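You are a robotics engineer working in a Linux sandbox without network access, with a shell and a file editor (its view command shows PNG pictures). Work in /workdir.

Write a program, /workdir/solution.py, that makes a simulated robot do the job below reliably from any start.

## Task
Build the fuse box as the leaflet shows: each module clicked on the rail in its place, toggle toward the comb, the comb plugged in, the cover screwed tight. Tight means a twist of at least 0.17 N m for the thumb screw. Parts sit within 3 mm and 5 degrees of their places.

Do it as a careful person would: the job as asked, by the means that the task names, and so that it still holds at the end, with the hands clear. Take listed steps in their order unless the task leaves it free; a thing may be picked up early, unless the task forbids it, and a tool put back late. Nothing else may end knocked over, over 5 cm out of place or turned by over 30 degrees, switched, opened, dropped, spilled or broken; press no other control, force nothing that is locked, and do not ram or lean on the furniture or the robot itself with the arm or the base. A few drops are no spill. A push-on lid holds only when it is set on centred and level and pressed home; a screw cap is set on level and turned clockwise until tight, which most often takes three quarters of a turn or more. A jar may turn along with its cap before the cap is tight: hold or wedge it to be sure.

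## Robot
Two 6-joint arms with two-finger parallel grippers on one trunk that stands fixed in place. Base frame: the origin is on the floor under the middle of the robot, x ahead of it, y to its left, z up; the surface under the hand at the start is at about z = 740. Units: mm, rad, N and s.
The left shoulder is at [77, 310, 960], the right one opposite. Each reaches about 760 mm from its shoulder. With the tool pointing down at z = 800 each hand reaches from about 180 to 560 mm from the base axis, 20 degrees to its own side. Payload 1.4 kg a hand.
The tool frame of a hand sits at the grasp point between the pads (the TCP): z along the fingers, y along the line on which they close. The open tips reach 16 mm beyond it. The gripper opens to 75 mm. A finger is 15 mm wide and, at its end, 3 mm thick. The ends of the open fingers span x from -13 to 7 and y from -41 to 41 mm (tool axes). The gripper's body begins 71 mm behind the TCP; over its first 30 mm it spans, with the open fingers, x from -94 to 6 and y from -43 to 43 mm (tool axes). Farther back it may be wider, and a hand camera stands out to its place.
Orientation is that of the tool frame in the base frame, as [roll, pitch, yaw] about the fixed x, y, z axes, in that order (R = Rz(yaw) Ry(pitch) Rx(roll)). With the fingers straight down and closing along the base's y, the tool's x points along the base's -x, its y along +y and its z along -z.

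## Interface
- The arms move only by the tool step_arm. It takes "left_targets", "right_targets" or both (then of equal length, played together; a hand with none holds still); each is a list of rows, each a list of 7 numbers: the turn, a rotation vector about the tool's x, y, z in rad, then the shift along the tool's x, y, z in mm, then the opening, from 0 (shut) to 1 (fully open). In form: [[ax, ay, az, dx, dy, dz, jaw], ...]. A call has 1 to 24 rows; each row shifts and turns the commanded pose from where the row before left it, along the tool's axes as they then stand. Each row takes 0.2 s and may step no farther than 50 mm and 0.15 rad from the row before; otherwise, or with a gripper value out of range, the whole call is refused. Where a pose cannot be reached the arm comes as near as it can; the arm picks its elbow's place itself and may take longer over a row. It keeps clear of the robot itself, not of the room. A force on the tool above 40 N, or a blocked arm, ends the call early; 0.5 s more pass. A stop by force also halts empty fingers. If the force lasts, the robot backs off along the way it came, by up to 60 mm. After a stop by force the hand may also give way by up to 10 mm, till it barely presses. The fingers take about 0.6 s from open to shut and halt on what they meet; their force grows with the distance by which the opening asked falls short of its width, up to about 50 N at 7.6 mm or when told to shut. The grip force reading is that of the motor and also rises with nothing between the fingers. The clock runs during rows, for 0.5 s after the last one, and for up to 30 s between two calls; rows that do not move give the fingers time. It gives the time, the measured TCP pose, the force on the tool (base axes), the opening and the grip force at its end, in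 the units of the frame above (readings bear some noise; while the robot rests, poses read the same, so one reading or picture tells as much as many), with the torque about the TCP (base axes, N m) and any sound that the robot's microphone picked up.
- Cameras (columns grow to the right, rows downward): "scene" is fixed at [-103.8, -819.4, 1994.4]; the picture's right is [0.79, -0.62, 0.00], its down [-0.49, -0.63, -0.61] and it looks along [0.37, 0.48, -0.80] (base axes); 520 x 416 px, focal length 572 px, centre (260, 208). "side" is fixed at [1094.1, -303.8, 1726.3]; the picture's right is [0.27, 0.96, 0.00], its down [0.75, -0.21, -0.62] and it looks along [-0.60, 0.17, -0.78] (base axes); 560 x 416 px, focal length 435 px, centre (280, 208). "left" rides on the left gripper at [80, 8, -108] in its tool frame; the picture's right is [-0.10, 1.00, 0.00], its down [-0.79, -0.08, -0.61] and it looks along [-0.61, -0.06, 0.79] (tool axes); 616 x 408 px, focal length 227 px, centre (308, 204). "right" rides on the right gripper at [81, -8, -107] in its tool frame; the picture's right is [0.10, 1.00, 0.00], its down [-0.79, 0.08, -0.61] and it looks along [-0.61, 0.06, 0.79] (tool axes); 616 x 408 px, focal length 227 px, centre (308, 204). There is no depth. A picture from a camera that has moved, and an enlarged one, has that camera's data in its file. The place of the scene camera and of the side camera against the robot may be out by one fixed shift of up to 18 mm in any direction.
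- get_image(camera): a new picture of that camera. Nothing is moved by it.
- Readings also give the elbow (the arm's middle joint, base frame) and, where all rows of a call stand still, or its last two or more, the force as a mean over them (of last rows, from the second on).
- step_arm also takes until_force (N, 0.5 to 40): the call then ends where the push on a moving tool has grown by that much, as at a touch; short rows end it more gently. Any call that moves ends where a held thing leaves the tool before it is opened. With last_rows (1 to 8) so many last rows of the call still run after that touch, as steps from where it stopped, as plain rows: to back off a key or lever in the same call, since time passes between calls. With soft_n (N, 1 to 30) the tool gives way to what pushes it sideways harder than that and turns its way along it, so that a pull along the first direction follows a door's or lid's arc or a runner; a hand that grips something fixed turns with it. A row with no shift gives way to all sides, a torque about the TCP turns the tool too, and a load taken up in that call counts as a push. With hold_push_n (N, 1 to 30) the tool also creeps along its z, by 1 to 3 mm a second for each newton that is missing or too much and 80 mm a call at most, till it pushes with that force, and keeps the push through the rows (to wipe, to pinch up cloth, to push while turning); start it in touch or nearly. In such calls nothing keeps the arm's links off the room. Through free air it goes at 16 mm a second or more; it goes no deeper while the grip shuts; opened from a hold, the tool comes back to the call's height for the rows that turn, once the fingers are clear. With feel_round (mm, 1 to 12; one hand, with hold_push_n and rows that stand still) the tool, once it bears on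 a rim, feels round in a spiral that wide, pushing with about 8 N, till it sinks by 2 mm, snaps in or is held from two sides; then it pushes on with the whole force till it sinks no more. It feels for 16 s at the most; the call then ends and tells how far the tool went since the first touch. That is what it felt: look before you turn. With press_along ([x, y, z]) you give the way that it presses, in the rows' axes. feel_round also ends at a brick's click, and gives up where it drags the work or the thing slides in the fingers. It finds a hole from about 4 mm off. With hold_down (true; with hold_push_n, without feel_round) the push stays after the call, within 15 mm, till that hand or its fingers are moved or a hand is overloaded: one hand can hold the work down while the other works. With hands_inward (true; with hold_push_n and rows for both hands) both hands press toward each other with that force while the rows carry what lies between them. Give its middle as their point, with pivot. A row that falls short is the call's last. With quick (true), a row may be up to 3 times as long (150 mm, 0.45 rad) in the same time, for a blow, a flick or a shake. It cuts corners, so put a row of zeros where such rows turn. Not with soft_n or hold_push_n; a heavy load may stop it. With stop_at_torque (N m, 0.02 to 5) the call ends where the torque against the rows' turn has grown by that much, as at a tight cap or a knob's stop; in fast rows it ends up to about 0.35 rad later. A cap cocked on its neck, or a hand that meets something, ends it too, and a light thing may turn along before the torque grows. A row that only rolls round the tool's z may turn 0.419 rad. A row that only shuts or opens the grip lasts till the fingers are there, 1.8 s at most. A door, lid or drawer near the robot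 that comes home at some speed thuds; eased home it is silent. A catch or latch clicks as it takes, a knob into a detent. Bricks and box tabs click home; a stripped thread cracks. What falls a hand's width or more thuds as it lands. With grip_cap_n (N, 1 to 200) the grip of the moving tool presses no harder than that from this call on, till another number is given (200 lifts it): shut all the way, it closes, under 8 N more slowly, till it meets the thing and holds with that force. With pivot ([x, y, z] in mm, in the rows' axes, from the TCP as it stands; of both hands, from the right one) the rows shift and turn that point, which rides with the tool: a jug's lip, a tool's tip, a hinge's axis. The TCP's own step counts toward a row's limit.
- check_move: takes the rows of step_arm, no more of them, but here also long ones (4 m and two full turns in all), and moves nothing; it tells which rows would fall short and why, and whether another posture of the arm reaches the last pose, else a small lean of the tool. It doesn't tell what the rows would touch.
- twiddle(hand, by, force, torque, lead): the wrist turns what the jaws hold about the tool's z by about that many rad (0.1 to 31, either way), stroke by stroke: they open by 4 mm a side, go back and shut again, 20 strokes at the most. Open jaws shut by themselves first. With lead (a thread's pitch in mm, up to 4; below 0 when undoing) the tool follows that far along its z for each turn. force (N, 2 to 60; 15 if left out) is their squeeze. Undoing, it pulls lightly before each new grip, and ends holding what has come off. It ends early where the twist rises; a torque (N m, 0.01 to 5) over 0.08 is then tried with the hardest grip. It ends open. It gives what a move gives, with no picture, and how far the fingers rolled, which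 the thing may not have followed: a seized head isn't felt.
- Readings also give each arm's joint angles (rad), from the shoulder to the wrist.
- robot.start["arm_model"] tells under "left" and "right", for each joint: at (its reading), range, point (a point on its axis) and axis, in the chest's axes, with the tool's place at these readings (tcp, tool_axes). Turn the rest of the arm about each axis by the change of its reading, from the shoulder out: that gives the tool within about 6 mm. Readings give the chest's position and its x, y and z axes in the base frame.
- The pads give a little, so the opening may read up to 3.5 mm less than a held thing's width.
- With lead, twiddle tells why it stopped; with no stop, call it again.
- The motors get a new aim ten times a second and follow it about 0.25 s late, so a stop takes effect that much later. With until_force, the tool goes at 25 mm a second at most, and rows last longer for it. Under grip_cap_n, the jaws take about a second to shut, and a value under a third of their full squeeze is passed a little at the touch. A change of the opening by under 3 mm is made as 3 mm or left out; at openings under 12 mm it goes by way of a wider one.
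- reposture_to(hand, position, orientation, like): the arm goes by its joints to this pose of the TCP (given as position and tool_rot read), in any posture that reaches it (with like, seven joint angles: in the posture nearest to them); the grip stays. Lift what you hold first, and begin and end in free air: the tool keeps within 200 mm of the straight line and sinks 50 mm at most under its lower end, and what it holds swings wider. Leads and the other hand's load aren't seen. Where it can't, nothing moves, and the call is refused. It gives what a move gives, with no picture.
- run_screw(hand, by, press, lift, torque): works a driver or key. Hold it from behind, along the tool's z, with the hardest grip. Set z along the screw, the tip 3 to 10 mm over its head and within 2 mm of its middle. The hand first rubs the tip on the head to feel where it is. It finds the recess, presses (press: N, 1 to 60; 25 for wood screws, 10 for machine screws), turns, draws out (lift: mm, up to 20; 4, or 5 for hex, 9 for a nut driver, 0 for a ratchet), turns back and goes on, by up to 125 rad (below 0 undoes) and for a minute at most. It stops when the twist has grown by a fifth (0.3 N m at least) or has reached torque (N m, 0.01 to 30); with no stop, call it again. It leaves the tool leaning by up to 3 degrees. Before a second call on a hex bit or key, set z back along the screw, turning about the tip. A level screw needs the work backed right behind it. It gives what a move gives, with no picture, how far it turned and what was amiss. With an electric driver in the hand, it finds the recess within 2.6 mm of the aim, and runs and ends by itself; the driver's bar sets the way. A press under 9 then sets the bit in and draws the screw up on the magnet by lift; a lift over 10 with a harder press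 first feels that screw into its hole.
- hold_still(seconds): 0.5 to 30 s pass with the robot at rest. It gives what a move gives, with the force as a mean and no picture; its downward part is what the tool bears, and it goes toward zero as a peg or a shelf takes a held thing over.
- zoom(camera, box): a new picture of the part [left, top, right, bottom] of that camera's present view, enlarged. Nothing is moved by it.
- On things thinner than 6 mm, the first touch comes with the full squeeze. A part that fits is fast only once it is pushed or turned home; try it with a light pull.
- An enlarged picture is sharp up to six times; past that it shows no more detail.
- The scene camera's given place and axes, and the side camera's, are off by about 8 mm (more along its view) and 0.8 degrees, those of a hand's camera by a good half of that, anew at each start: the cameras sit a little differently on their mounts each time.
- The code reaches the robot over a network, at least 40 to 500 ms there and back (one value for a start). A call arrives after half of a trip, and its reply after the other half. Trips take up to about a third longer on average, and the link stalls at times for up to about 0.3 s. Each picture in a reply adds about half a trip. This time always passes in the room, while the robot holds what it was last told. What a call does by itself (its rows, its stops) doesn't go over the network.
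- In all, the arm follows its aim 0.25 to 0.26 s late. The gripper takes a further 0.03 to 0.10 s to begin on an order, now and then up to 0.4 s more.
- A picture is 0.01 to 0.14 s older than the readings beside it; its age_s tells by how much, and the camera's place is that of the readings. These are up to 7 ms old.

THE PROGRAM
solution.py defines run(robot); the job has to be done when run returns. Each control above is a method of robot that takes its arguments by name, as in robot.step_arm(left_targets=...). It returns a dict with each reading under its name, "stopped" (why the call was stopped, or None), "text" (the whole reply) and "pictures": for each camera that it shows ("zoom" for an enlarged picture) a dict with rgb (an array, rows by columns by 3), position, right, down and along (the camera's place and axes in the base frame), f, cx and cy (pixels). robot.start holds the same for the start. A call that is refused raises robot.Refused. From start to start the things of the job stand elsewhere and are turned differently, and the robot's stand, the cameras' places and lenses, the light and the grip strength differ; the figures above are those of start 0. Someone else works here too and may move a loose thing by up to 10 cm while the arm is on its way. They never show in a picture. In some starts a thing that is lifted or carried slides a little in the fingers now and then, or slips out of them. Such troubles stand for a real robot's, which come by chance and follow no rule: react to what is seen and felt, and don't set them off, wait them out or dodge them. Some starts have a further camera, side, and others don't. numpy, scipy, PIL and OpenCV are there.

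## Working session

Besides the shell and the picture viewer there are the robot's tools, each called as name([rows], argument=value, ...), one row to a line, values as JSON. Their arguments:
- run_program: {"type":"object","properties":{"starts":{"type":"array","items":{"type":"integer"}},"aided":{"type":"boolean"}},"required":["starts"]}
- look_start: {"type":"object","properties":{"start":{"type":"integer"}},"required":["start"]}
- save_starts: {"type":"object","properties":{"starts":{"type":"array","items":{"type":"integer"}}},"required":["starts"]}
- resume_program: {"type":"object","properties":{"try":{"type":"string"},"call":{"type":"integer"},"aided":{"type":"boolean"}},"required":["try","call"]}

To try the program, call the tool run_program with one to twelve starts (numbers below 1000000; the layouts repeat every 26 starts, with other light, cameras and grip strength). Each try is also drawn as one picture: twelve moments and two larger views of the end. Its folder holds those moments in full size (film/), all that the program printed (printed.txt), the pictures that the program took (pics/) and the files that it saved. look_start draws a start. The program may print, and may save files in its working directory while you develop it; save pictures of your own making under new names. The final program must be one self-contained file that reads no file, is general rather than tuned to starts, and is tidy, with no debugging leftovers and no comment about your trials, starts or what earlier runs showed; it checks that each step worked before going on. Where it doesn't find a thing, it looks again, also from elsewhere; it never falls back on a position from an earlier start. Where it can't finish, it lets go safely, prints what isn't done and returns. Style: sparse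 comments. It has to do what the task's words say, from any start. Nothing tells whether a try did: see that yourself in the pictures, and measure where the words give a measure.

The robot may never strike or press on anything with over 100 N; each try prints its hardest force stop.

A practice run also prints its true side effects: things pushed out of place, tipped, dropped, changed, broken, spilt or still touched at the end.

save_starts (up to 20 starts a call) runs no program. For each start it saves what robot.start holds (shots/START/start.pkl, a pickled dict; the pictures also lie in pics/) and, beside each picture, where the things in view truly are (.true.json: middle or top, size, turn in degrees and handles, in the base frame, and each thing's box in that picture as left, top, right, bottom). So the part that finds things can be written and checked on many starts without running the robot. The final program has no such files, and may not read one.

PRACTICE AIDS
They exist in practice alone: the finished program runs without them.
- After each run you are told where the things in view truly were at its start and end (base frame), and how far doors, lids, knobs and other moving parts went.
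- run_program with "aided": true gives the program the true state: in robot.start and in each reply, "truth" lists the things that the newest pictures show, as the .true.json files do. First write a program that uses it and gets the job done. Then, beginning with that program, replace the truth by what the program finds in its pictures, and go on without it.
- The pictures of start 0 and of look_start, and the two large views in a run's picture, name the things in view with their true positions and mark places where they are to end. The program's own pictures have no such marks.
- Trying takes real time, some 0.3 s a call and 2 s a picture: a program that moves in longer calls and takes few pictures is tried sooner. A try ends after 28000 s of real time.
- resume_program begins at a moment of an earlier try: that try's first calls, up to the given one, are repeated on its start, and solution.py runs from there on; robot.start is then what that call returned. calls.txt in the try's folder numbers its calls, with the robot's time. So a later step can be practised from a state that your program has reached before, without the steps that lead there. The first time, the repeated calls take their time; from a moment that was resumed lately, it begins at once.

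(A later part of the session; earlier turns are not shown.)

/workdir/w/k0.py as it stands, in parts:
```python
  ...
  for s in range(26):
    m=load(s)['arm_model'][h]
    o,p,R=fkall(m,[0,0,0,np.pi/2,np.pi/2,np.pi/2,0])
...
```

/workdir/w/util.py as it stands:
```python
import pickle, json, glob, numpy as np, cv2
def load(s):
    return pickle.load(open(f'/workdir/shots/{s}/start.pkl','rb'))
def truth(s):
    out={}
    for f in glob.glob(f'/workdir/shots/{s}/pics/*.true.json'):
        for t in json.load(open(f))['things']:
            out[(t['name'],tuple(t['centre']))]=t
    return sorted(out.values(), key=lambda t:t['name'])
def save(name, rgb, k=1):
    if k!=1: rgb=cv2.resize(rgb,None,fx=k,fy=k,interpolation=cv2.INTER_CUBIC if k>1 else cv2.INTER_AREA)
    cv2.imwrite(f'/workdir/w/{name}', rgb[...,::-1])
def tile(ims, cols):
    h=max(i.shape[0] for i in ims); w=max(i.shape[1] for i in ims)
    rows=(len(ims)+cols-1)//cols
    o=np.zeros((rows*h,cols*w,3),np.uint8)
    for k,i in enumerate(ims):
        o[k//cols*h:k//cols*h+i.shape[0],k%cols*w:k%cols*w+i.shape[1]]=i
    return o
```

```bash
mkdir -p /workdir/w/src /workdir/w/exp; cd /workdir/w; cat > src/a_geom.py <<'E'
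import itertools
import math

import cv2
import numpy as np
from scipy.spatial.transform import Rotation

TABLE = 740.0
X, Y, Z = np.eye(3)
DEG = math.pi / 180


# ---------------------------------------------------------------- rigid poses

def unit(v):
    v = np.asarray(v, float)
    return v / max(np.linalg.norm(v), 1e-12)


def rot(vector):
    return cv2.Rodrigues(np.asarray(vector, float))[0]


def rotvec(R):
    return Rotation.from_matrix(R[:3, :3]).as_rotvec()


def pose(p=(0, 0, 0), R=None):
    T = np.eye(4)
    T[:3, 3] = p
    if R is not None:
        T[:3, :3] = R
    return T


def inv(T):
    return pose(-T[:3, :3].T @ T[:3, 3], T[:3, :3].T)


def apply(T, points):
    return np.asarray(points, float) @ T[:3, :3].T + T[:3, 3]


def shift(x=0.0, y=0.0, z=0.0):
    return pose((x, y, z))


def turn(vector, about=(0, 0, 0)):
    R = rot(vector)
    about = np.asarray(about, float)
    return pose(about - R @ about, R)


def gap(A, B):
    """Distance and angle between two poses."""
    cos = (np.sum(A[:3, :3] * B[:3, :3]) - 1) / 2
    return float(np.linalg.norm(A[:3, 3] - B[:3, 3])), math.acos(min(1.0, max(-1.0, cos)))


def blend(A, B, t):
    R = rot(t * rotvec(B[:3, :3] @ A[:3, :3].T)) @ A[:3, :3]
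    return pose((1 - t) * A[:3, 3] + t * B[:3, 3], R)


def angle_between(a, b):
    return math.acos(min(1.0, max(-1.0, float(unit(a) @ unit(b)))))


def swing(a, b):
    """The smallest rotation that takes direction a to direction b."""
    axis = np.cross(a, b)
    if np.linalg.norm(axis) < 1e-9:
        axis = np.cross(a, X if abs(a[0]) < 0.9 else Y)
    return rot(unit(axis) * angle_between(a, b))


def wrap(a):
    return (a + math.pi) % (2 * math.pi) - math.pi


def heading(v):
    return math.atan2(v[1], v[0])


def tool_pose(p, along, closing):
    z = unit(along)
    y = unit(closing - z * (z @ closing))
    return pose(p, np.column_stack([np.cross(y, z), y, z]))


# ---------------------------------------------------------------- kinematics

class Kinematics:
    """Closed-form model of one arm. Angles are counted from the posture with
    the upper arm upright, the forearm ahead and the tool pointing down."""

    REST = np.array([0, 0, 1, 1, 1, 0]) * math.pi / 2
    AXES = np.array([Z, Y, Y, Y, X, Z])
    DOWN = np.diag([-1.0, 1.0, -1.0])
    REAL = [0, 1, 3, 4, 5, 6]

    def __init__(self, model, chest):
        T = np.eye(4)
        points, axes = [], []
        for k, j in enumerate(self.REAL):
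            axis, point = unit(model["axis"][j]), np.array(model["point"][j])
            points.append(apply(T, point) + chest)
            axes.append(T[:3, :3] @ axis)
            T = T @ turn(axis * (self.REST[k] - model["at"][j]), point)
        self.points = np.array(points)
        self.sign = np.sign(np.sum(np.array(axes) * self.AXES, axis=1))
        self.tcp = apply(T, model["tcp"]) + chest
        ends = (np.array(model["range"])[self.REAL] - self.REST[:, None]) * self.sign[:, None]
        self.low, self.high = ends.min(axis=1), ends.max(axis=1)
        p = self.points
        self.wrist = np.array([p[5, 0], p[5, 1], p[4, 2]])
        self.upper = p[2, 2] - p[1, 2]
        self.fore = math.hypot(p[3, 0] - p[2, 0], p[3, 2] - p[2, 2])
        self.bend = math.atan2(p[3, 0] - p[2, 0], p[3, 2] - p[2, 2])

    def angles(self, readings):
        return (np.array(readings)[self.REAL] - self.REST) * self.sign

    def readings(self, q):
        return np.insert(q * self.sign + self.REST, 2, 0.0).tolist()

    def chain(self, q):
        """Joint places, joint axes and the tool pose."""
        R, p = np.eye(3), np.zeros(3)
        points, axes = np.empty((6, 3)), np.empty((6, 3))
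        for k in range(6):
            points[k], axes[k] = R @ self.points[k] + p, R @ self.AXES[k]
            R = R @ rot(self.AXES[k] * q[k])
            p = points[k] - R @ self.points[k]
        return points, axes, pose(R @ self.tcp + p, R @ self.DOWN)

    def forward(self, q):
        return self.chain(q)[2]

    def jacobian(self, q):
        points, axes, T = self.chain(q)
        return np.vstack([np.cross(axes, T[:3, 3] - points).T, axes.T])

    def inverse(self, T):
        """Joint angles for a tool pose, and how far they are inside the arm's limits."""
        R = T[:3, :3] @ self.DOWN
        w = T[:3, 3] + R @ (self.wrist - self.tcp)
        base = self.points[0]
        yaw = math.atan2(w[1] - base[1], w[0] - base[0])
        c, s = math.cos(yaw), math.sin(yaw)
        M = np.array([[c, s, 0], [-s, c, 0], [0, 0, 1]]) @ R
        lean = math.asin(min(1.0, max(-1.0, -M[1, 2])))
        pitch = math.atan2(M[0, 2], M[2, 2])
        roll = math.atan2(M[1, 0], M[1, 1])
        drop = self.points[3, 2] - self.wrist[2]
        r = math.hypot(w[0] - base[0], w[1] - base[1]) + drop * math.sin(pitch) - (self.points[1, 0] - base[0])
        h = w[2] + drop * math.cos(pitch) - self.points[1, 2]
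        d = math.hypot(r, h)
        spare = (self.upper + self.fore - d) / 120
        cos = (d * d - self.upper ** 2 - self.fore ** 2) / (2 * self.upper * self.fore)
        elbow = math.acos(min(1.0, max(-1.0, cos)))
        shoulder = math.atan2(r, h) - math.atan2(self.fore * math.sin(elbow), self.upper + self.fore * math.cos(elbow))
        q = np.array([yaw, shoulder, elbow - self.bend, wrap(pitch - shoulder - elbow + self.bend), lean, roll])
        return q, min(spare, (q - self.low).min(), (self.high - q).min())
E
cat > exp/base.py <<'E'
import sys, pickle, time
sys.path.insert(0,'/workdir/w/src')
from a_geom import *
np.set_printoptions(precision=3,suppress=True,linewidth=170)
def rpose(r,h): return pose(r[h+'_position'],Rotation.from_euler('xyz',r[h+'_tool_rot']).as_matrix())
def down(p,yaw=0,tilt=0,tdir=0):
    ax=np.array([math.sin(tdir*DEG),-math.cos(tdir*DEG),0])
    return pose(p,rot(ax*tilt*DEG)@rot(Z*yaw*DEG)@Kinematics.DOWN)
class A:
    def __init__(s,robot,h):
        s.robot=robot;s.h=h;s.r=robot.start;s.k=Kinematics(robot.start['arm_model'][h],np.array(robot.start['chest position']))
        s.cmd=rpose(s.r,h);s.jaw=s.r[h+'_grip_width']/75;s.log=[]
    def T(s): return rpose(s.r,s.h)
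    def rec(s,tag): s.log.append(dict(tag=tag,cmd=s.cmd.copy(),r={k:v for k,v in s.r.items() if k!='pictures'}))
    def repo(s,T):
        s.r=s.robot.reposture_to(hand=s.h,position=T[:3,3].tolist(),orientation=Rotation.from_matrix(T[:3,:3]).as_euler('xyz').tolist(),like=s.k.readings(s.k.inverse(T)[0]))
        s.cmd=T.copy();s.rec('repo')
    def path(s,Ts,still=0,**kw):
        rows=[]
        for T in Ts:
            D=inv(s.cmd)@T; rows.append([*rotvec(D),*D[:3,3],s.jaw]); s.cmd=T.copy()
        rows+=[[0,0,0,0,0,0,s.jaw]]*still
        for i in range(0,len(rows),24):
            s.r=s.robot.step_arm(**{s.h+'_targets':[[float(x) for x in r] for r in rows[i:i+24]]},**kw)
            if s.r['stopped']: print('STOP',s.r['stopped']); break
        s.rec('path')
    def go(s,T,mm=30,rad=0.12,still=0,**kw):
        d,a=gap(s.cmd,T); n=max(1,math.ceil(max(d/mm,a/rad)))
        s.path([blend(s.cmd,T,(i+1)/n) for i in range(n)],still,**kw)
    def grip(s,w,**kw):
        s.jaw=w/75; s.path([s.cmd],**kw)
    def pic(s,cam=None,box=None):
        cam=cam or s.h
        p=s.robot.zoom(camera=cam,box=[float(b) for b in box])['pictures']['zoom'] if box is not None else s.robot.get_image(camera=cam)['pictures'][cam]
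        s.log.append(dict(tag='pic',cam=cam,pic=p,cmd=s.cmd.copy(),r={k:v for k,v in s.r.items() if k!='pictures'})); return p
    def zoomat(s,cam,P,k=6):
        c=s.robot.start['pictures'][cam] if cam in('scene','side') else s.pic(cam)
        d=np.array(P,float)-c['position'];z=d@c['along'];u=c['cx']+c['f']*(d@c['right'])/z;v=c['cy']+c['f']*(d@c['down'])/z
        H,W=c['rgb'].shape[:2];w=W/k;h=H/k
        u=np.clip(u,w/2,W-w/2);v=np.clip(v,h/2,H-h/2)
        return s.pic(cam,[u-w/2,v-h/2,u+w/2,v+h/2])
    def dump(s): pickle.dump(s.log,open(s.h+'.pkl','wb'))
E
cat > ../solution.py <<'E'
import sys; sys.path.insert(0,'/workdir/w/exp')
from base import *
def run(robot):
    R=A(robot,'right');L=A(robot,'left')
    rng=np.random.default_rng(0)
    tr=[t for t in robot.start['truth'] if t['name']=='fuse box'][0]; c=np.array(tr['centre'])
    for cam in ('scene','side'):
        R.zoomat(cam,c,2.5)
        for d in ([-40,70,0],[-40,-70,0],[40,70,0],[40,-70,0]): R.zoomat(cam,c+d,5)
    R.repo(down([400,-200,930])); R.go(R.cmd,still=3)
    n=0
    while n<36:
        yaw=rng.uniform(-100,100); tilt=rng.uniform(10,50); td=rng.uniform(-20,60)
        T=down([rng.uniform(480,640),c[1]+rng.uniform(-100,100),rng.uniform(900,980)],yaw,tilt,td)
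        q,m=R.k.inverse(T)
        if m<0.08: continue
        cam=apply(T,[81,-8,-107]); al=T[:3,:3]@[-.61,0,.79]; d=T[:3,:3].T@unit(c-cam)
        ang=math.degrees(math.atan2(-d[0],d[2]))
        if not(8<ang<32) or abs(d[1])>0.35 or cam[0]>690: continue
        q0=R.k.inverse(R.cmd)[0]; N=int(np.abs(q-q0).max()/0.06)+2
        R.path([R.k.forward(q0+(q-q0)*(i+1)/N) for i in range(N)],still=3)
        R.pic(); n+=1
    R.dump()
E
python3 - <<'E'
import sys; sys.path.insert(0,'/workdir/w/exp')
from base import *
from util import load
s=load(2)
for h in ('left','right'):
    k=Kinematics(s['arm_model'][h],np.array(s['chest position']))
    q=k.angles(s[h+'_joint angles']); print(q,k.inverse(rpose(s,h)),gap(k.forward(q),rpose(s,h)))
    q=np.array([.3,.5,-.2,-.6,.4,-1]);print(k.inverse(k.forward(q)))
E
```

```text
[ 0.586  0.094  0.    -0.091  0.014 -0.571] (array([ 0.586,  0.098, -0.003, -0.09 ,  0.013, -0.57 ]), np.float64(0.05511056889335619)) (0.6234939848780848, 0.0016864459121825508)
(array([ 0.3,  0.5, -0.2, -0.6,  0.4, -1. ]), np.float64(0.5650701027071852))
[-0.572  0.106  0.227 -0.32  -0.01   0.56 ] (array([-0.571,  0.107,  0.227, -0.321, -0.01 ,  0.56 ]), np.float64(0.28561283694895434)) (0.4996304871170284, 0.0010131852322119881)
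(array([ 0.3,  0.5, -0.2, -0.6,  0.4, -1. ]), np.float64(0.565039884327488))
```

run_program(starts=[2,21], aided=true)

```text
start 2: the program ran to its end; ended at 204 s after 91 calls; force stops 0; side effects: none; picture: runs/005_start2/film.png
truly, at the start (base frame, mm): fuse box middle [620.0, -70.0, 785.0], turned -90.0 degrees; neutral bar middle [689.0, 144.0, 754.0], turned 166.0 degrees; earth bar middle [539.0, 178.0, 754.0], turned 91.0 degrees; busbar comb middle [417.0, -130.0, 749.0], turned -18.0 degrees; fuse box cover middle [514.0, -485.0, 788.0], turned -82.0 degrees; earth leakage module middle [635.0, 288.0, 770.0], turned -58.0 degrees; rail breaker middle [416.0, 265.0, 792.0], turned -85.0 degrees; rail breaker middle [403.0, 409.0, 792.0], turned -85.0 degrees; rail breaker middle [528.0, 323.0, 792.0], turned -85.0 degrees; rail breaker middle [532.0, 275.0, 792.0], turned -85.0 degrees; rail breaker middle [407.0, 361.0, 792.0], turned -85.0 degrees; rail breaker middle [411.0, 313.0, 792.0], turned -85.0 degrees; thumb screw middle [468.0, -260.0, 767.0], turned 63.0 degrees; thumb screw middle [565.0, -274.0, 767.0], turned 148.0 degrees; cover board middle [543.0, -384.0, 754.0], turned -88.0 degrees; breaker board middle [504.0, 345.0, 749.0], turned -85.0 degrees
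truly, at the end (base frame, mm): fuse box middle [620.0, -70.0, 785.0], turned -90.0 degrees; neutral bar middle [689.0, 144.0, 754.0], turned 166.0 degrees; earth bar middle [539.0, 178.0, 754.0], turned 91.0 degrees; busbar comb middle [417.0, -130.0, 749.0], turned -18.0 degrees; fuse box cover middle [514.0, -485.0, 788.0], turned -82.0 degrees; earth leakage module middle [635.0, 288.0, 770.0], turned -58.0 degrees; rail breaker middle [416.0, 265.0, 792.0], turned -85.0 degrees; rail breaker middle [403.0, 409.0, 792.0], turned -85.0 degrees; rail breaker middle [528.0, 323.0, 792.0], turned -85.0 degrees; rail breaker middle [532.0, 275.0, 792.0], turned -85.0 degrees; rail breaker middle [407.0, 361.0, 792.0], turned -85.0 degrees; rail breaker middle [411.0, 313.0, 792.0], turned -85.0 degrees; thumb screw middle [468.0, -260.0, 767.0], turned 63.0 degrees; thumb screw middle [565.0, -274.0, 767.0], turned 148.0 degrees; cover board middle [543.0, -384.0, 754.0], turned -88.0 degrees; breaker board middle [504.0, 345.0, 749.0], turned -85.0 degrees

start 21: the program ran to its end; ended at 183 s after 91 calls; force stops 0; side effects: none; picture: runs/005_start21/film.png
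truly, at the start (base frame, mm): fuse box middle [620.0, -70.0, 785.0], turned -90.0 degrees; neutral bar middle [584.0, 146.0, 754.0], turned 32.0 degrees; earth bar middle [534.0, 469.0, 746.0], turned 154.0 degrees; busbar comb middle [424.0, -134.0, 749.0], turned -25.0 degrees; fuse box cover middle [469.0, -487.0, 788.0], turned 154.0 degrees; earth leakage module middle [393.0, 504.0, 758.0], turned -110.0 degrees; rail breaker middle [403.0, 277.0, 792.0], turned -97.0 degrees; rail breaker middle [421.0, 420.0, 792.0], turned -97.0 degrees; rail breaker middle [525.0, 311.0, 792.0], turned -97.0 degrees; rail breaker middle [519.0, 263.0, 792.0], turned -97.0 degrees; rail breaker middle [415.0, 373.0, 792.0], turned -97.0 degrees; rail breaker middle [409.0, 325.0, 792.0], turned -97.0 degrees; thumb screw middle [461.0, -251.0, 755.0], turned 160.0 degrees; thumb screw middle [367.0, -198.0, 755.0], turned -5.0 degrees; breaker board middle [506.0, 337.0, 749.0], turned -97.0 degrees; cover board middle [503.0, -405.0, 754.0], turned -90.0 degrees
truly, at the end (base frame, mm): fuse box middle [620.0, -70.0, 785.0], turned -90.0 degrees; neutral bar middle [584.0, 146.0, 754.0], turned 32.0 degrees; earth bar middle [534.0, 469.0, 746.0], turned 154.0 degrees; busbar comb middle [424.0, -134.0, 749.0], turned -25.0 degrees; fuse box cover middle [469.0, -487.0, 788.0], turned 154.0 degrees; earth leakage module middle [393.0, 504.0, 758.0], turned -110.0 degrees; rail breaker middle [403.0, 277.0, 792.0], turned -97.0 degrees; rail breaker middle [421.0, 420.0, 792.0], turned -97.0 degrees; rail breaker middle [525.0, 311.0, 792.0], turned -97.0 degrees; rail breaker middle [519.0, 263.0, 792.0], turned -97.0 degrees; rail breaker middle [415.0, 373.0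, 792.0], turned -97.0 degrees; rail breaker middle [409.0, 325.0, 792.0], turned -97.0 degrees; thumb screw middle [461.0, -251.0, 755.0], turned 160.0 degrees; thumb screw middle [367.0, -198.0, 755.0], turned -5.0 degrees; cover board middle [503.0, -405.0, 754.0], turned -90.0 degrees; breaker board middle [506.0, 337.0, 749.0], turned -97.0 degrees
```

```bash
cd /workdir/w; ls -la --time-style=full-iso ../runs/005_start*/{solution.py,right.pkl}; python3 - <<'E'
import sys; sys.path.insert(0,'/workdir/w/exp')
from base import *
from util import *
L=pickle.load(open('../runs/005_start2/right.pkl','rb'))
P=[l['pic']['rgb'] for l in L if l['tag']=='pic']
print([p.shape for p in P[:11:5]])
save('a.png',tile(P[10:19],3))
s=load(2);k=Kinematics(s['arm_model']['right'],np.array(s['chest position']))
for l in [l for l in L if l['tag']=='path'][:20]:
    r=l['r'];T=rpose(r,'right');q=k.inverse(T)[0];qc=k.inverse(l['cmd'])[0]
    J=k.jacobian(q);J[:3]/=1000
    tau=J.T@np.r_[r['right_mean force'],r['right_moment']]
    print((qc-q)*1000,tau, l['cmd'][:3,3]-T[:3,3])
E
```

```text
-rw-r--r-- 1 agent agent 34093400 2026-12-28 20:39:35.672923686 +0000 ../runs/005_start2/right.pkl
-rw-r--r-- 1 agent agent     1091 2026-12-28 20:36:44.395540801 +0000 ../runs/005_start2/solution.py
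-rw-r--r-- 1 agent agent 34093329 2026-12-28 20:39:16.184922755 +0000 ../runs/005_start21/right.pkl
-rw-r--r-- 1 agent agent     1091 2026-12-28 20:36:44.465925066 +0000 ../runs/005_start21/solution.py
[(416, 520, 3), (416, 560, 3), (408, 616, 3)]
[ -6.053  13.437 -12.117   6.343  -1.787  -9.545] [0.374 1.161 3.102 2.176 0.117 0.129] [ 1.9 -1.6 -1.7]
[  2.6    26.354 -19.312 -14.948 -13.698  -9.242] [-0.708  2.159  4.194  3.751 -0.079  0.771] [ 6.821  3.399 -5.75 ]
[ -5.653 -31.529  21.602 -25.64   13.319 -14.156] [ 0.699 -0.388 -2.645 -1.735  0.172 -0.273] [-0.179 -0.701 11.159]
[ -3.37   31.313 -28.437  19.557  19.488   9.813] [1.85  2.332 4.054 3.695 0.282 0.423] [-0.828  0.634 -7.284]
[  3.283 -31.403   7.106  -9.155  -9.864  13.823] [-0.077 -1.483 -3.836 -3.311  0.023  0.446] [ 2.046  0.626 12.866]
[ -6.203 -34.609  24.608 -25.879  15.852 -12.954] [-0.689 -0.449 -2.986 -2.136 -0.602 -0.046] [-1.359 -0.57  11.841]
[  6.187  21.575 -13.458  11.824 -12.77    9.57 ] [ 0.607  1.576  3.529  2.599  0.193 -0.015] [ 0.191  0.761 -7.383]
[  8.346  34.769 -36.268  27.529 -19.167 -15.638] [-0.516  2.786  4.742  4.171 -0.052  0.768] [ 0.631  1.937 -9.53 ]
[ -2.553 -33.517  17.962 -18.303  15.979   6.573] [-0.301 -0.827 -3.366 -2.606 -0.174 -0.44 ] [ 0.349  1.458 11.609]
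[  5.844  22.618 -10.441  11.654 -12.594   9.979] [-0.132  2.474  4.117  3.822  0.052  0.118] [-1.473 -0.397 -8.039]
[ -4.197 -29.62   11.422 -15.606  25.606  10.558] [-1.373 -0.686 -3.181 -2.512 -0.669 -0.081] [ 0.606  1.164 13.324]
[  2.493  22.331 -10.102   9.238 -13.929   7.684] [-0.423  1.884  3.923  3.118 -0.019 -0.217] [ 0.313 -1.4   -8.213]
[ -5.15  -37.969  26.527  10.74   11.534  13.969] [ 0.901 -1.179 -3.465 -2.95   0.153  0.364] [-7.024 -4.354  7.559]
[ -3.14   23.707 -20.597 -15.756 -15.534  -8.501] [-0.552  1.488  3.597  2.996 -0.082 -0.211] [ 7.771 -1.002 -2.882]
[  5.315 -33.485  21.883 -24.307  18.951  -9.789] [-0.278 -0.889 -3.237 -2.378 -0.184  0.236] [-2.172  5.652  9.639]
[ -6.2    20.797  16.91  -27.726  20.269 -18.473] [ 0.426 -1.462 -0.807 -0.089  0.295 -0.092] [  0.147   0.156 -10.612]
[  6.63   20.265  15.333  16.297 -12.917  10.875] [-0.452 -1.608 -1.44  -0.619 -0.112  0.05 ] [ -8.383  -2.499 -16.083]
[  5.981  25.362 -16.593  15.774  19.422 -10.684] [ 0.049  2.414  4.185  3.721 -0.284  0.182] [-3.878  5.485 -7.045]
[  4.43   23.013 -13.682   7.141 -12.922 -11.967] [-0.046  0.294  1.056  1.276  0.029  0.183] [ 0.239  0.808 -7.948]
[  4.246 -24.937  30.013 -29.55  -16.534  14.458] [ 0.805 -1.701 -2.928 -2.555  0.373 -0.008] [ 1.026 -0.137  7.207]
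```

View /workdir/w/a.png

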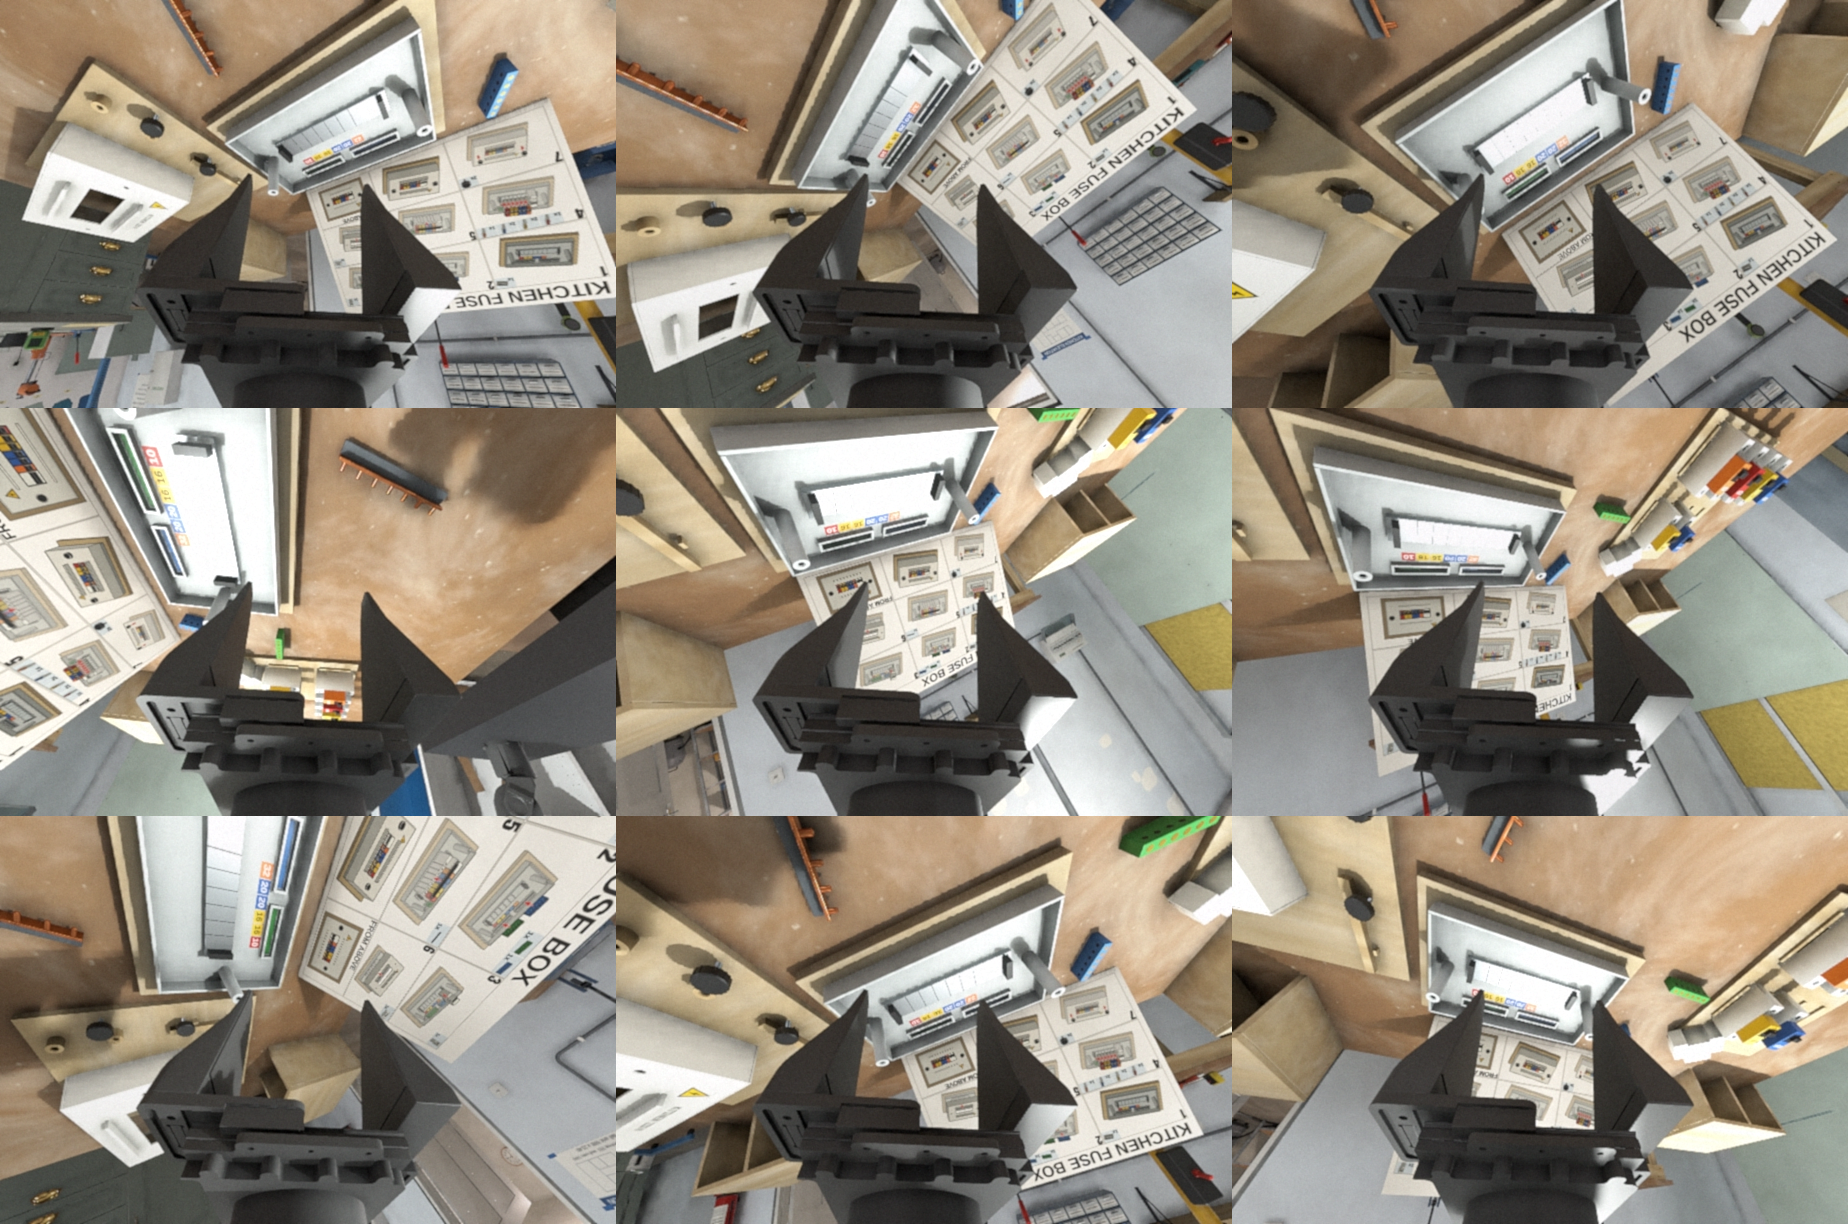

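```bash
cd /workdir/w; cat >> util.py <<'E'
def pics_of(run,h='right'):
    return [l for l in pickle.load(open(f'/workdir/runs/{run}/{h}.pkl','rb')) if l['tag']=='pic']
def loadpic(f):
    c=json.load(open(f.replace('.png','.json'))); c={k:np.array(v) if isinstance(v,list) else v for k,v in c.items()}
    c['rgb']=cv2.imread(f)[...,::-1].copy(); return c
def prj(c,P):
    d=np.asarray(P,float)-c['position'];z=d@c['along']
    return np.stack([c['cx']+c['f']*(d@c['right'])/z,c['cy']+c['f']*(d@c['down'])/z],-1)
def ortho(cs,T,xr,yr,k=4,grid=10):
    xs=np.arange(xr[0],xr[1],1/k);ys=np.arange(yr[1],yr[0],-1/k)
    G=np.stack([*np.meshgrid(xs,ys),np.zeros((len(ys),len(xs)))],-1)@T[:3,:3].T+T[:3,3]
    out=np.zeros(G.shape,np.uint8)
    for c in cs:
        uv=(prj(c,G)-0.5).astype(np.float32);H,W=c['rgb'].shape[:2]
        ok=(uv[...,0]>0)&(uv[...,0]<W-1)&(uv[...,1]>0)&(uv[...,1]<H-1)
        out[ok]=cv2.remap(c['rgb'],uv[...,0],uv[...,1],cv2.INTER_CUBIC)[ok]
    for x in range(int(np.ceil(xr[0]/grid))*grid,int(xr[1]),grid):
        for y in range(int(np.ceil(yr[0]/grid))*grid,int(yr[1]),grid):
            cv2.circle(out,(int((x-xr[0])*k),int((yr[1]-y)*k)),2 if (x%50==0 and y%50==0) else 1,(255,0,255),-1)
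        if x%20==0: cv2.putText(out,str(x),(int((x-xr[0])*k)-8,12),0,0.4,(255,255,0),1)
    for y in range(int(np.ceil(yr[0]/grid))*grid,int(yr[1]),grid):
        if y%20==0: cv2.putText(out,str(y),(0,int((yr[1]-y)*k)+4),0,0.4,(255,255,0),1)
    return out
E
python3 - <<'E'
import sys; sys.path.insert(0,'/workdir/w/exp')
from base import *
from util import *
P=[l['pic'] for l in pics_of('005_start2')]
print(P[0]['position'],P[5]['position'])
T=pose([620,-70,755],rot(-Z*90*DEG))
save('a.png',np.vstack([ortho(P[0:5],T,(-165,165),(-120,120)),ortho(P[5:10],T,(-165,165),(-120,120))]))
E
```

```text
[1246.5 -113.3 1562.9] [ -108.1 -1327.3  2036. ]
```

View /workdir/w/a.png

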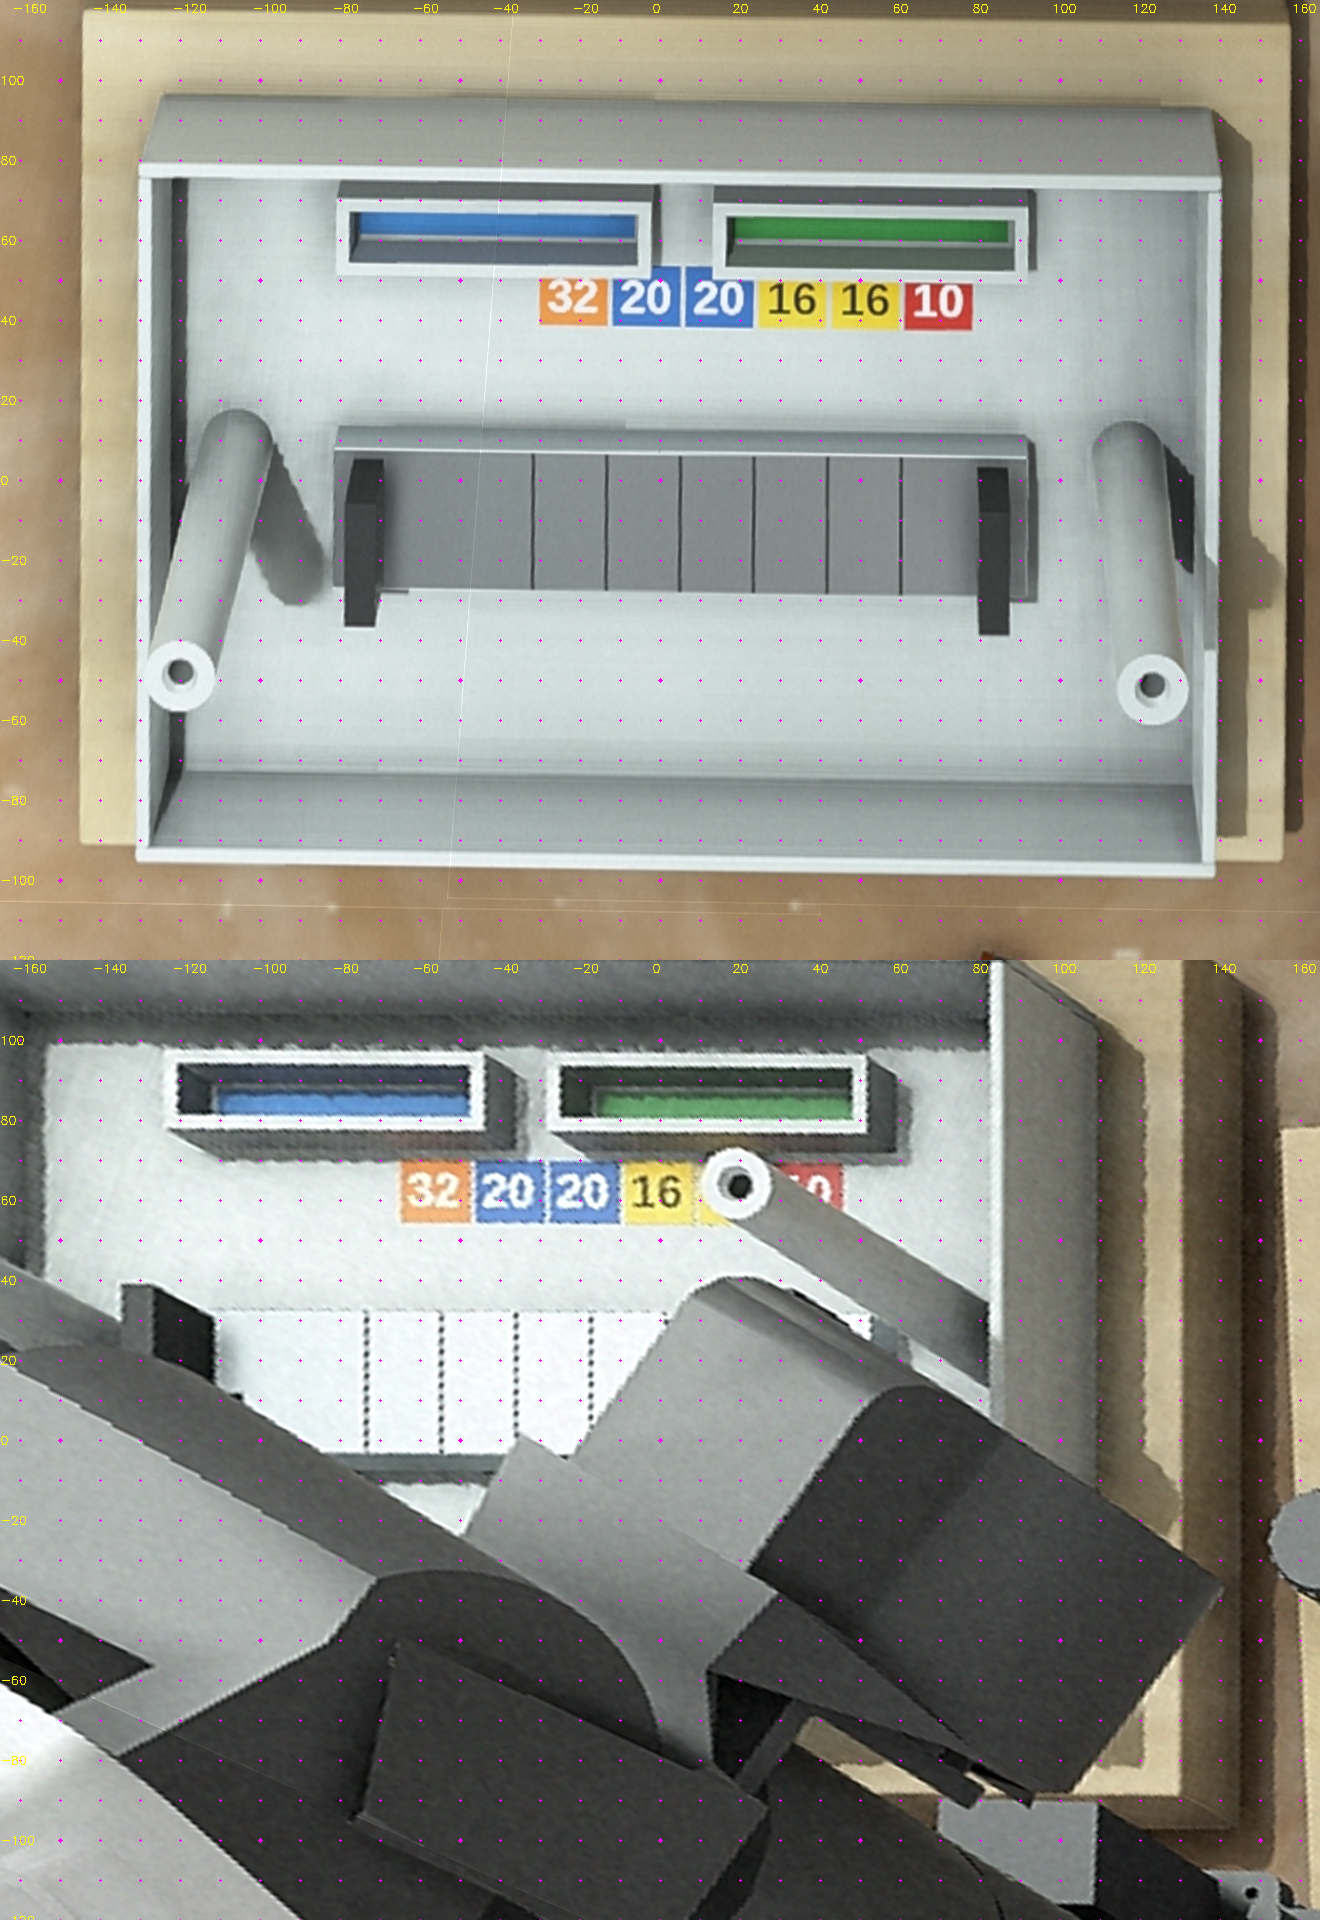

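```bash
cd /workdir/w; cat > ../solution.py <<'E'
import sys; sys.path.insert(0,'/workdir/w/exp')
from base import *
def jmove(R,T,still=2):
    q,m=R.k.inverse(T); q0=R.k.inverse(R.cmd)[0]; N=int(np.abs(q-q0).max()/0.06)+2
    R.path([R.k.forward(q0+(q-q0)*(i+1)/N) for i in range(N)],still=still)
def run(robot):
    R=A(robot,'right');L=A(robot,'left')
    rng=np.random.default_rng(0)
    tr=robot.start['truth']; c=np.array([t for t in tr if t['name']=='fuse box'][0]['centre'])
    R.repo(down([270,-520,1000],-20)); L.repo(down([270,520,1000],20))
    for t in tr:
        if t['name'] in('fuse box','rail breaker'): continue
        for cam in ('scene','side'):
            R.zoomat(cam,t['centre'],6 if max(t['size'])<200 else 3.5); R.log[-1]['thing']=t
    for cam in ('scene','side'):
        R.zoomat(cam,c,3.2); R.log[-1]['thing']=[t for t in tr if t['name']=='fuse box'][0]
    first=abs(c[0]-620)<1 and abs(c[1]+70)<1
    if first:
        S=robot.start['pictures']['scene']['position']; p=np.array([430,-120,1000.]); v=unit(p-S)
        for k,w in ((0,75),(1,75),(1,0),(2,75)):
            h=unit(np.cross(v,Z)); dn=np.cross(v,h); dn*=-np.sign(dn[2])
            T=[tool_pose(p,dn,Y),tool_pose(p,dn,v),tool_pose(p+[60,0,0],unit([1,0,.3]),Y)][k]
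            print(k,R.k.inverse(T))
            R.repo(T); R.grip(w,still=2)
            R.zoomat('scene',apply(R.T(),[-20,0,-50]),4); R.log[-1]['g']=k
            R.zoomat('scene',apply(R.T(),[0,0,-90]),2.5); R.log[-1]['g']=k
            R.zoomat('side',apply(R.T(),[0,0,-60]),6); R.log[-1]['g']=k
        R.repo(down([400,-200,900],0,10))
        for w in (75,45,20,0):
            R.grip(w,still=2); R.pic(); R.pic(box=[308-123,204-70,308+123,204+93]); R.log[-1]['w']=w
        R.grip(75)
    seen=set()
    for t in tr:
        if t['name'] in seen or 'board' in t['name']: continue
        seen.add(t['name']); p=np.array(t['centre']); H=L if p[1]>60 else R
        big=max(t['size'])>200; n=0; used=[]
        for it in range(3000):
            T=down(p+[rng.uniform(-130,130),rng.uniform(-130,130),0],rng.uniform(-130,130),rng.uniform(0,45),rng.uniform(-60,60)); T[2,3]=rng.uniform(885,930)
            if H.k.inverse(T)[1]<0.08 or T[0,3]>640 or abs(T[1,3])>560: continue
            cam=apply(T,[81,0,-107]); d=T[:3,:3].T@unit(p-cam); ang=math.degrees(math.atan2(-d[0],d[2]))
            if not(5<ang<(18 if big else 28)) or abs(d[1])>0.3 or cam[0]>680: continue
            if any(angle_between(p-cam,u)<0.45 for u in used): continue
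            used.append(p-cam); H.repo(T); H.go(T,still=2)
            H.zoomat(H.h,p,1.6 if big else 3.3); H.log[-1]['thing']=t; n+=1
            if n==3: break
    if first:
        R.repo(down([c[0]-85,c[1]-40,880],90,10,20)); R.grip(40); 
        R.go(down([c[0]-85,c[1]-40,800],90,10,20),mm=10,still=2); R.pic()
        R.go(down([c[0]-85,c[1]-40,783],90,10,20),mm=5,until_force=15); print(R.r['right_position'])
        R.grip(0,still=2); print(R.r['right_grip_width']); R.pic()
        for i in range(4):
            R.go(shift(-10)@R.cmd,mm=5); print(R.r['right_position'],R.r['right_ft_force'],R.r['stopped'])
        R.grip(40); R.go(shift(0,0,80)@R.cmd); R.pic('scene')
    R.dump();L.dump()
E
```

```text
(no output)
```

run_program(starts=[2,7,25], aided=true)

```text
start 2: the program crashed; ended at 28 s after 38 calls; force stops 0; side effects: none; picture: runs/006_start2/film.png
truly, at the start (base frame, mm): fuse box middle [620.0, -70.0, 785.0], turned -90.0 degrees; neutral bar middle [689.0, 144.0, 754.0], turned 166.0 degrees; earth bar middle [539.0, 178.0, 754.0], turned 91.0 degrees; busbar comb middle [417.0, -130.0, 749.0], turned -18.0 degrees; fuse box cover middle [514.0, -485.0, 788.0], turned -82.0 degrees; earth leakage module middle [635.0, 288.0, 770.0], turned -58.0 degrees; rail breaker middle [416.0, 265.0, 792.0], turned -85.0 degrees; rail breaker middle [403.0, 409.0, 792.0], turned -85.0 degrees; rail breaker middle [528.0, 323.0, 792.0], turned -85.0 degrees; rail breaker middle [532.0, 275.0, 792.0], turned -85.0 degrees; rail breaker middle [407.0, 361.0, 792.0], turned -85.0 degrees; rail breaker middle [411.0, 313.0, 792.0], turned -85.0 degrees; thumb screw middle [468.0, -260.0, 767.0], turned 63.0 degrees; thumb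 screw middle [565.0, -274.0, 767.0], turned 148.0 degrees; cover board middle [543.0, -384.0, 754.0], turned -88.0 degrees; breaker board middle [504.0, 345.0, 749.0], turned -85.0 degrees
truly, at the end (base frame, mm): fuse box middle [620.0, -70.0, 785.0], turned -90.0 degrees; neutral bar middle [689.0, 144.0, 754.0], turned 166.0 degrees; earth bar middle [539.0, 178.0, 754.0], turned 91.0 degrees; busbar comb middle [417.0, -130.0, 749.0], turned -18.0 degrees; fuse box cover middle [514.0, -485.0, 788.0], turned -82.0 degrees; earth leakage module middle [635.0, 288.0, 770.0], turned -58.0 degrees; rail breaker middle [416.0, 265.0, 792.0], turned -85.0 degrees; rail breaker middle [403.0, 409.0, 792.0], turned -85.0 degrees; rail breaker middle [528.0, 323.0, 792.0], turned -85.0 degrees; rail breaker middle [532.0, 275.0, 792.0], turned -85.0 degrees; rail breaker middle [407.0, 361.0, 792.0], turned -85.0 degrees; rail breaker middle [411.0, 313.0, 792.0], turned -85.0 degrees; thumb screw middle [468.0, -260.0, 767.0], turned 63.0 degrees; thumb screw middle [565.0, -274.0, 767.0], turned 148.0 degrees; cover board middle [543.0, -384.0, 754.0], turned -88.0 degrees; breaker board middle [504.0, 345.0, 749.0], turned -85.0 degrees
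0 (array([ 0.521,  0.189,  0.028, -0.758, -0.282, -0.441]), np.float64(0.723093878867709))
1 (array([ 0.681,  0.182,  0.128, -0.805, -0.361,  0.99 ]), np.float64(0.7703354557297988))
1 (array([ 0.681,  0.182,  0.128, -0.805, -0.361,  0.99 ]), np.float64(0.7703354557297988))
2 (array([ 0.609,  0.46 ,  0.908,  2.994, -0.579,  0.198]), np.float64(-3.029093157438716))
Traceback (most recent call last):
  File "solution.py", line 24, in run
    R.repo(T); R.grip(w,still=2)
    ~~~~~~^^^
  File "/workdir/w/exp/base.py", line 16, in repo
    s.r=s.robot.reposture_to(hand=s.h,position=T[:3,3].tolist(),orientation=Rotation.from_matrix(T[:3,:3]).as_euler('xyz').tolist(),like=s.k.readings(s.k.inverse(T)[0]))
        ~~~~~~~~~~~~~~~~~~~~^^^^^^^^^^^^^^^^^^^^^^^^^^^^^^^^^^^^^^^^^^^^^^^^^^^^^^^^^^^^^^^^^^^^^^^^^^^^^^^^^^^^^^^^^^^^^^^^^^^^^^^^^^^^^^^^^^^^^^^^^^^^^^^^^^^^^^^^^^^^^
Refused: it found no way there; nothing moved

start 7: the program crashed; ended at 30 s after 55 calls; force stops 0; side effects: none; picture: runs/006_start7/film.png
truly, at the start (base frame, mm): fuse box middle [608.0, -66.0, 785.0], turned -92.0 degrees; neutral bar middle [668.0, 377.0, 763.0], turned 167.0 degrees; earth bar middle [650.0, 126.0, 754.0], turned -158.0 degrees; busbar comb middle [621.0, -329.0, 766.0], turned -6.0 degrees; fuse box cover middle [507.0, -445.0, 788.0], turned 172.0 degrees; earth leakage module middle [666.0, 483.0, 764.0], turned 88.0 degrees; rail breaker middle [420.0, 270.0, 792.0], turned -89.0 degrees; rail breaker middle [417.0, 414.0, 792.0], turned -89.0 degrees; rail breaker middle [536.0, 321.0, 792.0], turned -89.0 degrees; rail breaker middle [537.0, 273.0, 792.0], turned -89.0 degrees; rail breaker middle [418.0, 366.0, 792.0], turned -89.0 degrees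; rail breaker middle [419.0, 318.0, 792.0], turned -89.0 degrees; thumb screw middle [410.0, -116.0, 755.0], turned 163.0 degrees; thumb screw middle [532.0, -276.0, 767.0], turned 175.0 degrees; breaker board middle [513.0, 344.0, 749.0], turned -89.0 degrees; cover board middle [543.0, -416.0, 754.0], turned -96.0 degrees
truly, at the end (base frame, mm): fuse box middle [608.0, -66.0, 785.0], turned -92.0 degrees; neutral bar middle [668.0, 377.0, 763.0], turned 167.0 degrees; earth bar middle [650.0, 126.0, 754.0], turned -158.0 degrees; busbar comb middle [621.0, -329.0, 766.0], turned -6.0 degrees; fuse box cover middle [507.0, -445.0, 788.0], turned 172.0 degrees; earth leakage module middle [666.0, 483.0, 764.0], turned 88.0 degrees; rail breaker middle [420.0, 270.0, 792.0], turned -89.0 degrees; rail breaker middle [417.0, 414.0, 792.0], turned -89.0 degrees; rail breaker middle [536.0, 321.0, 792.0], turned -89.0 degrees; rail breaker middle [537.0, 273.0, 792.0], turned -89.0 degrees; rail breaker middle [418.0, 366.0, 792.0], turned -89.0 degrees; rail breaker middle [419.0, 318.0, 792.0], turned -89.0 degrees; thumb screw middle [410.0, -116.0, 755.0], turned 163.0 degrees; thumb screw middle [532.0, -276.0, 767.0], turned 175.0 degrees; breaker board middle [513.0, 344.0, 749.0], turned -89.0 degrees; fuse box leaflet middle [851.0, -6.0, 873.0], turned -90.0 degrees
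Traceback (most recent call last):
  File "solution.py", line 43, in run
    used.append(p-cam); H.repo(T); H.go(T,still=2)
                        ~~~~~~^^^
  File "/workdir/w/exp/base.py", line 16, in repo
    s.r=s.robot.reposture_to(hand=s.h,position=T[:3,3].tolist(),orientation=Rotation.from_matrix(T[:3,:3]).as_euler('xyz').tolist(),like=s.k.readings(s.k.inverse(T)[0]))
        ~~~~~~~~~~~~~~~~~~~~^^^^^^^^^^^^^^^^^^^^^^^^^^^^^^^^^^^^^^^^^^^^^^^^^^^^^^^^^^^^^^^^^^^^^^^^^^^^^^^^^^^^^^^^^^^^^^^^^^^^^^^^^^^^^^^^^^^^^^^^^^^^^^^^^^^^^^^^^^^^^
Refused: it found no way there; nothing moved

start 25: the program ran to its end; ended at 126 s after 118 calls; force stops 0; side effects: none; picture: runs/006_start25/film.png
truly, at the start (base frame, mm): fuse box middle [670.0, -70.0, 785.0], turned -90.0 degrees; neutral bar middle [476.0, 135.0, 754.0], turned 166.0 degrees; earth bar middle [676.0, 168.0, 754.0], turned -99.0 degrees; busbar comb middle [476.0, -182.0, 749.0], turned -163.0 degrees; fuse box cover middle [630.0, -458.0, 788.0], turned -176.0 degrees; earth leakage module middle [359.0, 239.0, 758.0], turned 71.0 degrees; rail breaker middle [482.0, 274.0, 792.0], turned -90.0 degrees; rail breaker middle [482.0, 418.0, 792.0], turned -90.0 degrees; rail breaker middle [599.0, 323.0, 792.0], turned -90.0 degrees; rail breaker middle [599.0, 275.0, 792.0], turned -90.0 degrees; rail breaker middle [482.0, 370.0, 792.0], turned -90.0 degrees; rail breaker middle [482.0, 322.0, 792.0], turned -90.0 degrees; thumb screw middle [474.0, -59.0, 755.0], turned 133.0 degrees; thumb screw middle [502.0, -302.0, 764.0], turned 155.0 degrees; cover board middle [596.0, -411.0, 754.0], turned -87.0 degrees; breaker board middle [577.0, 347.0, 749.0], turned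 -90.0 degrees
truly, at the end (base frame, mm): fuse box middle [670.0, -70.0, 785.0], turned -90.0 degrees; neutral bar middle [476.0, 135.0, 754.0], turned 166.0 degrees; earth bar middle [676.0, 168.0, 754.0], turned -99.0 degrees; busbar comb middle [476.0, -182.0, 749.0], turned -163.0 degrees; fuse box cover middle [630.0, -458.0, 788.0], turned -176.0 degrees; earth leakage module middle [359.0, 239.0, 758.0], turned 71.0 degrees; rail breaker middle [482.0, 274.0, 792.0], turned -90.0 degrees; rail breaker middle [482.0, 418.0, 792.0], turned -90.0 degrees; rail breaker middle [599.0, 323.0, 792.0], turned -90.0 degrees; rail breaker middle [599.0, 275.0, 792.0], turned -90.0 degrees; rail breaker middle [482.0, 370.0, 792.0], turned -90.0 degrees; rail breaker middle [482.0, 322.0, 792.0], turned -90.0 degrees; thumb screw middle [474.0, -59.0, 755.0], turned 133.0 degrees; thumb screw middle [502.0, -302.0, 764.0], turned 155.0 degrees; breaker board middle [577.0, 347.0, 749.0], turned -90.0 degrees; fuse box leaflet middle [887.0, 6.0, 873.0], turned -90.0 degrees
```

```bash
cd /workdir/w; python3 - <<'E'
s=open('../solution.py').read()
s=s.replace("tool_pose(p+[60,0,0],unit([1,0,.3]),Y)][k]","tool_pose(p+[100,-100,0],unit(dn+0.2*v),np.cross(Z,v)*-1)][k]").replace("H.repo(T); H.go(T,still=2)","jmove(H,shift(0,0,0)@T)").replace("R.repo(T); R.grip(w,still=2)","jmove(R,T); R.grip(w,still=2)")
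s=s.replace("((0,75),(1,75),(1,0),(2,75))","((0,75),(0,0),(1,75),(1,0))")
s=s.replace("R.repo(down([400,-200,900],0,10))","jmove(R,down([400,-200,900],0,10))").replace("R.repo(down([c[0]-85,c[1]-40,880],90,10,20))","jmove(R,down([c[0]-85,c[1]-40,900],90,10,20))")
s=s.replace("def run(robot):\n","def run(robot):\n  global R,L\n  try: run2(robot)\n  finally: R.dump();L.dump()\ndef run2(robot):\n    global R,L\n")
open('../solution.py','w').write(s)
E
```

```text
(no output)
```

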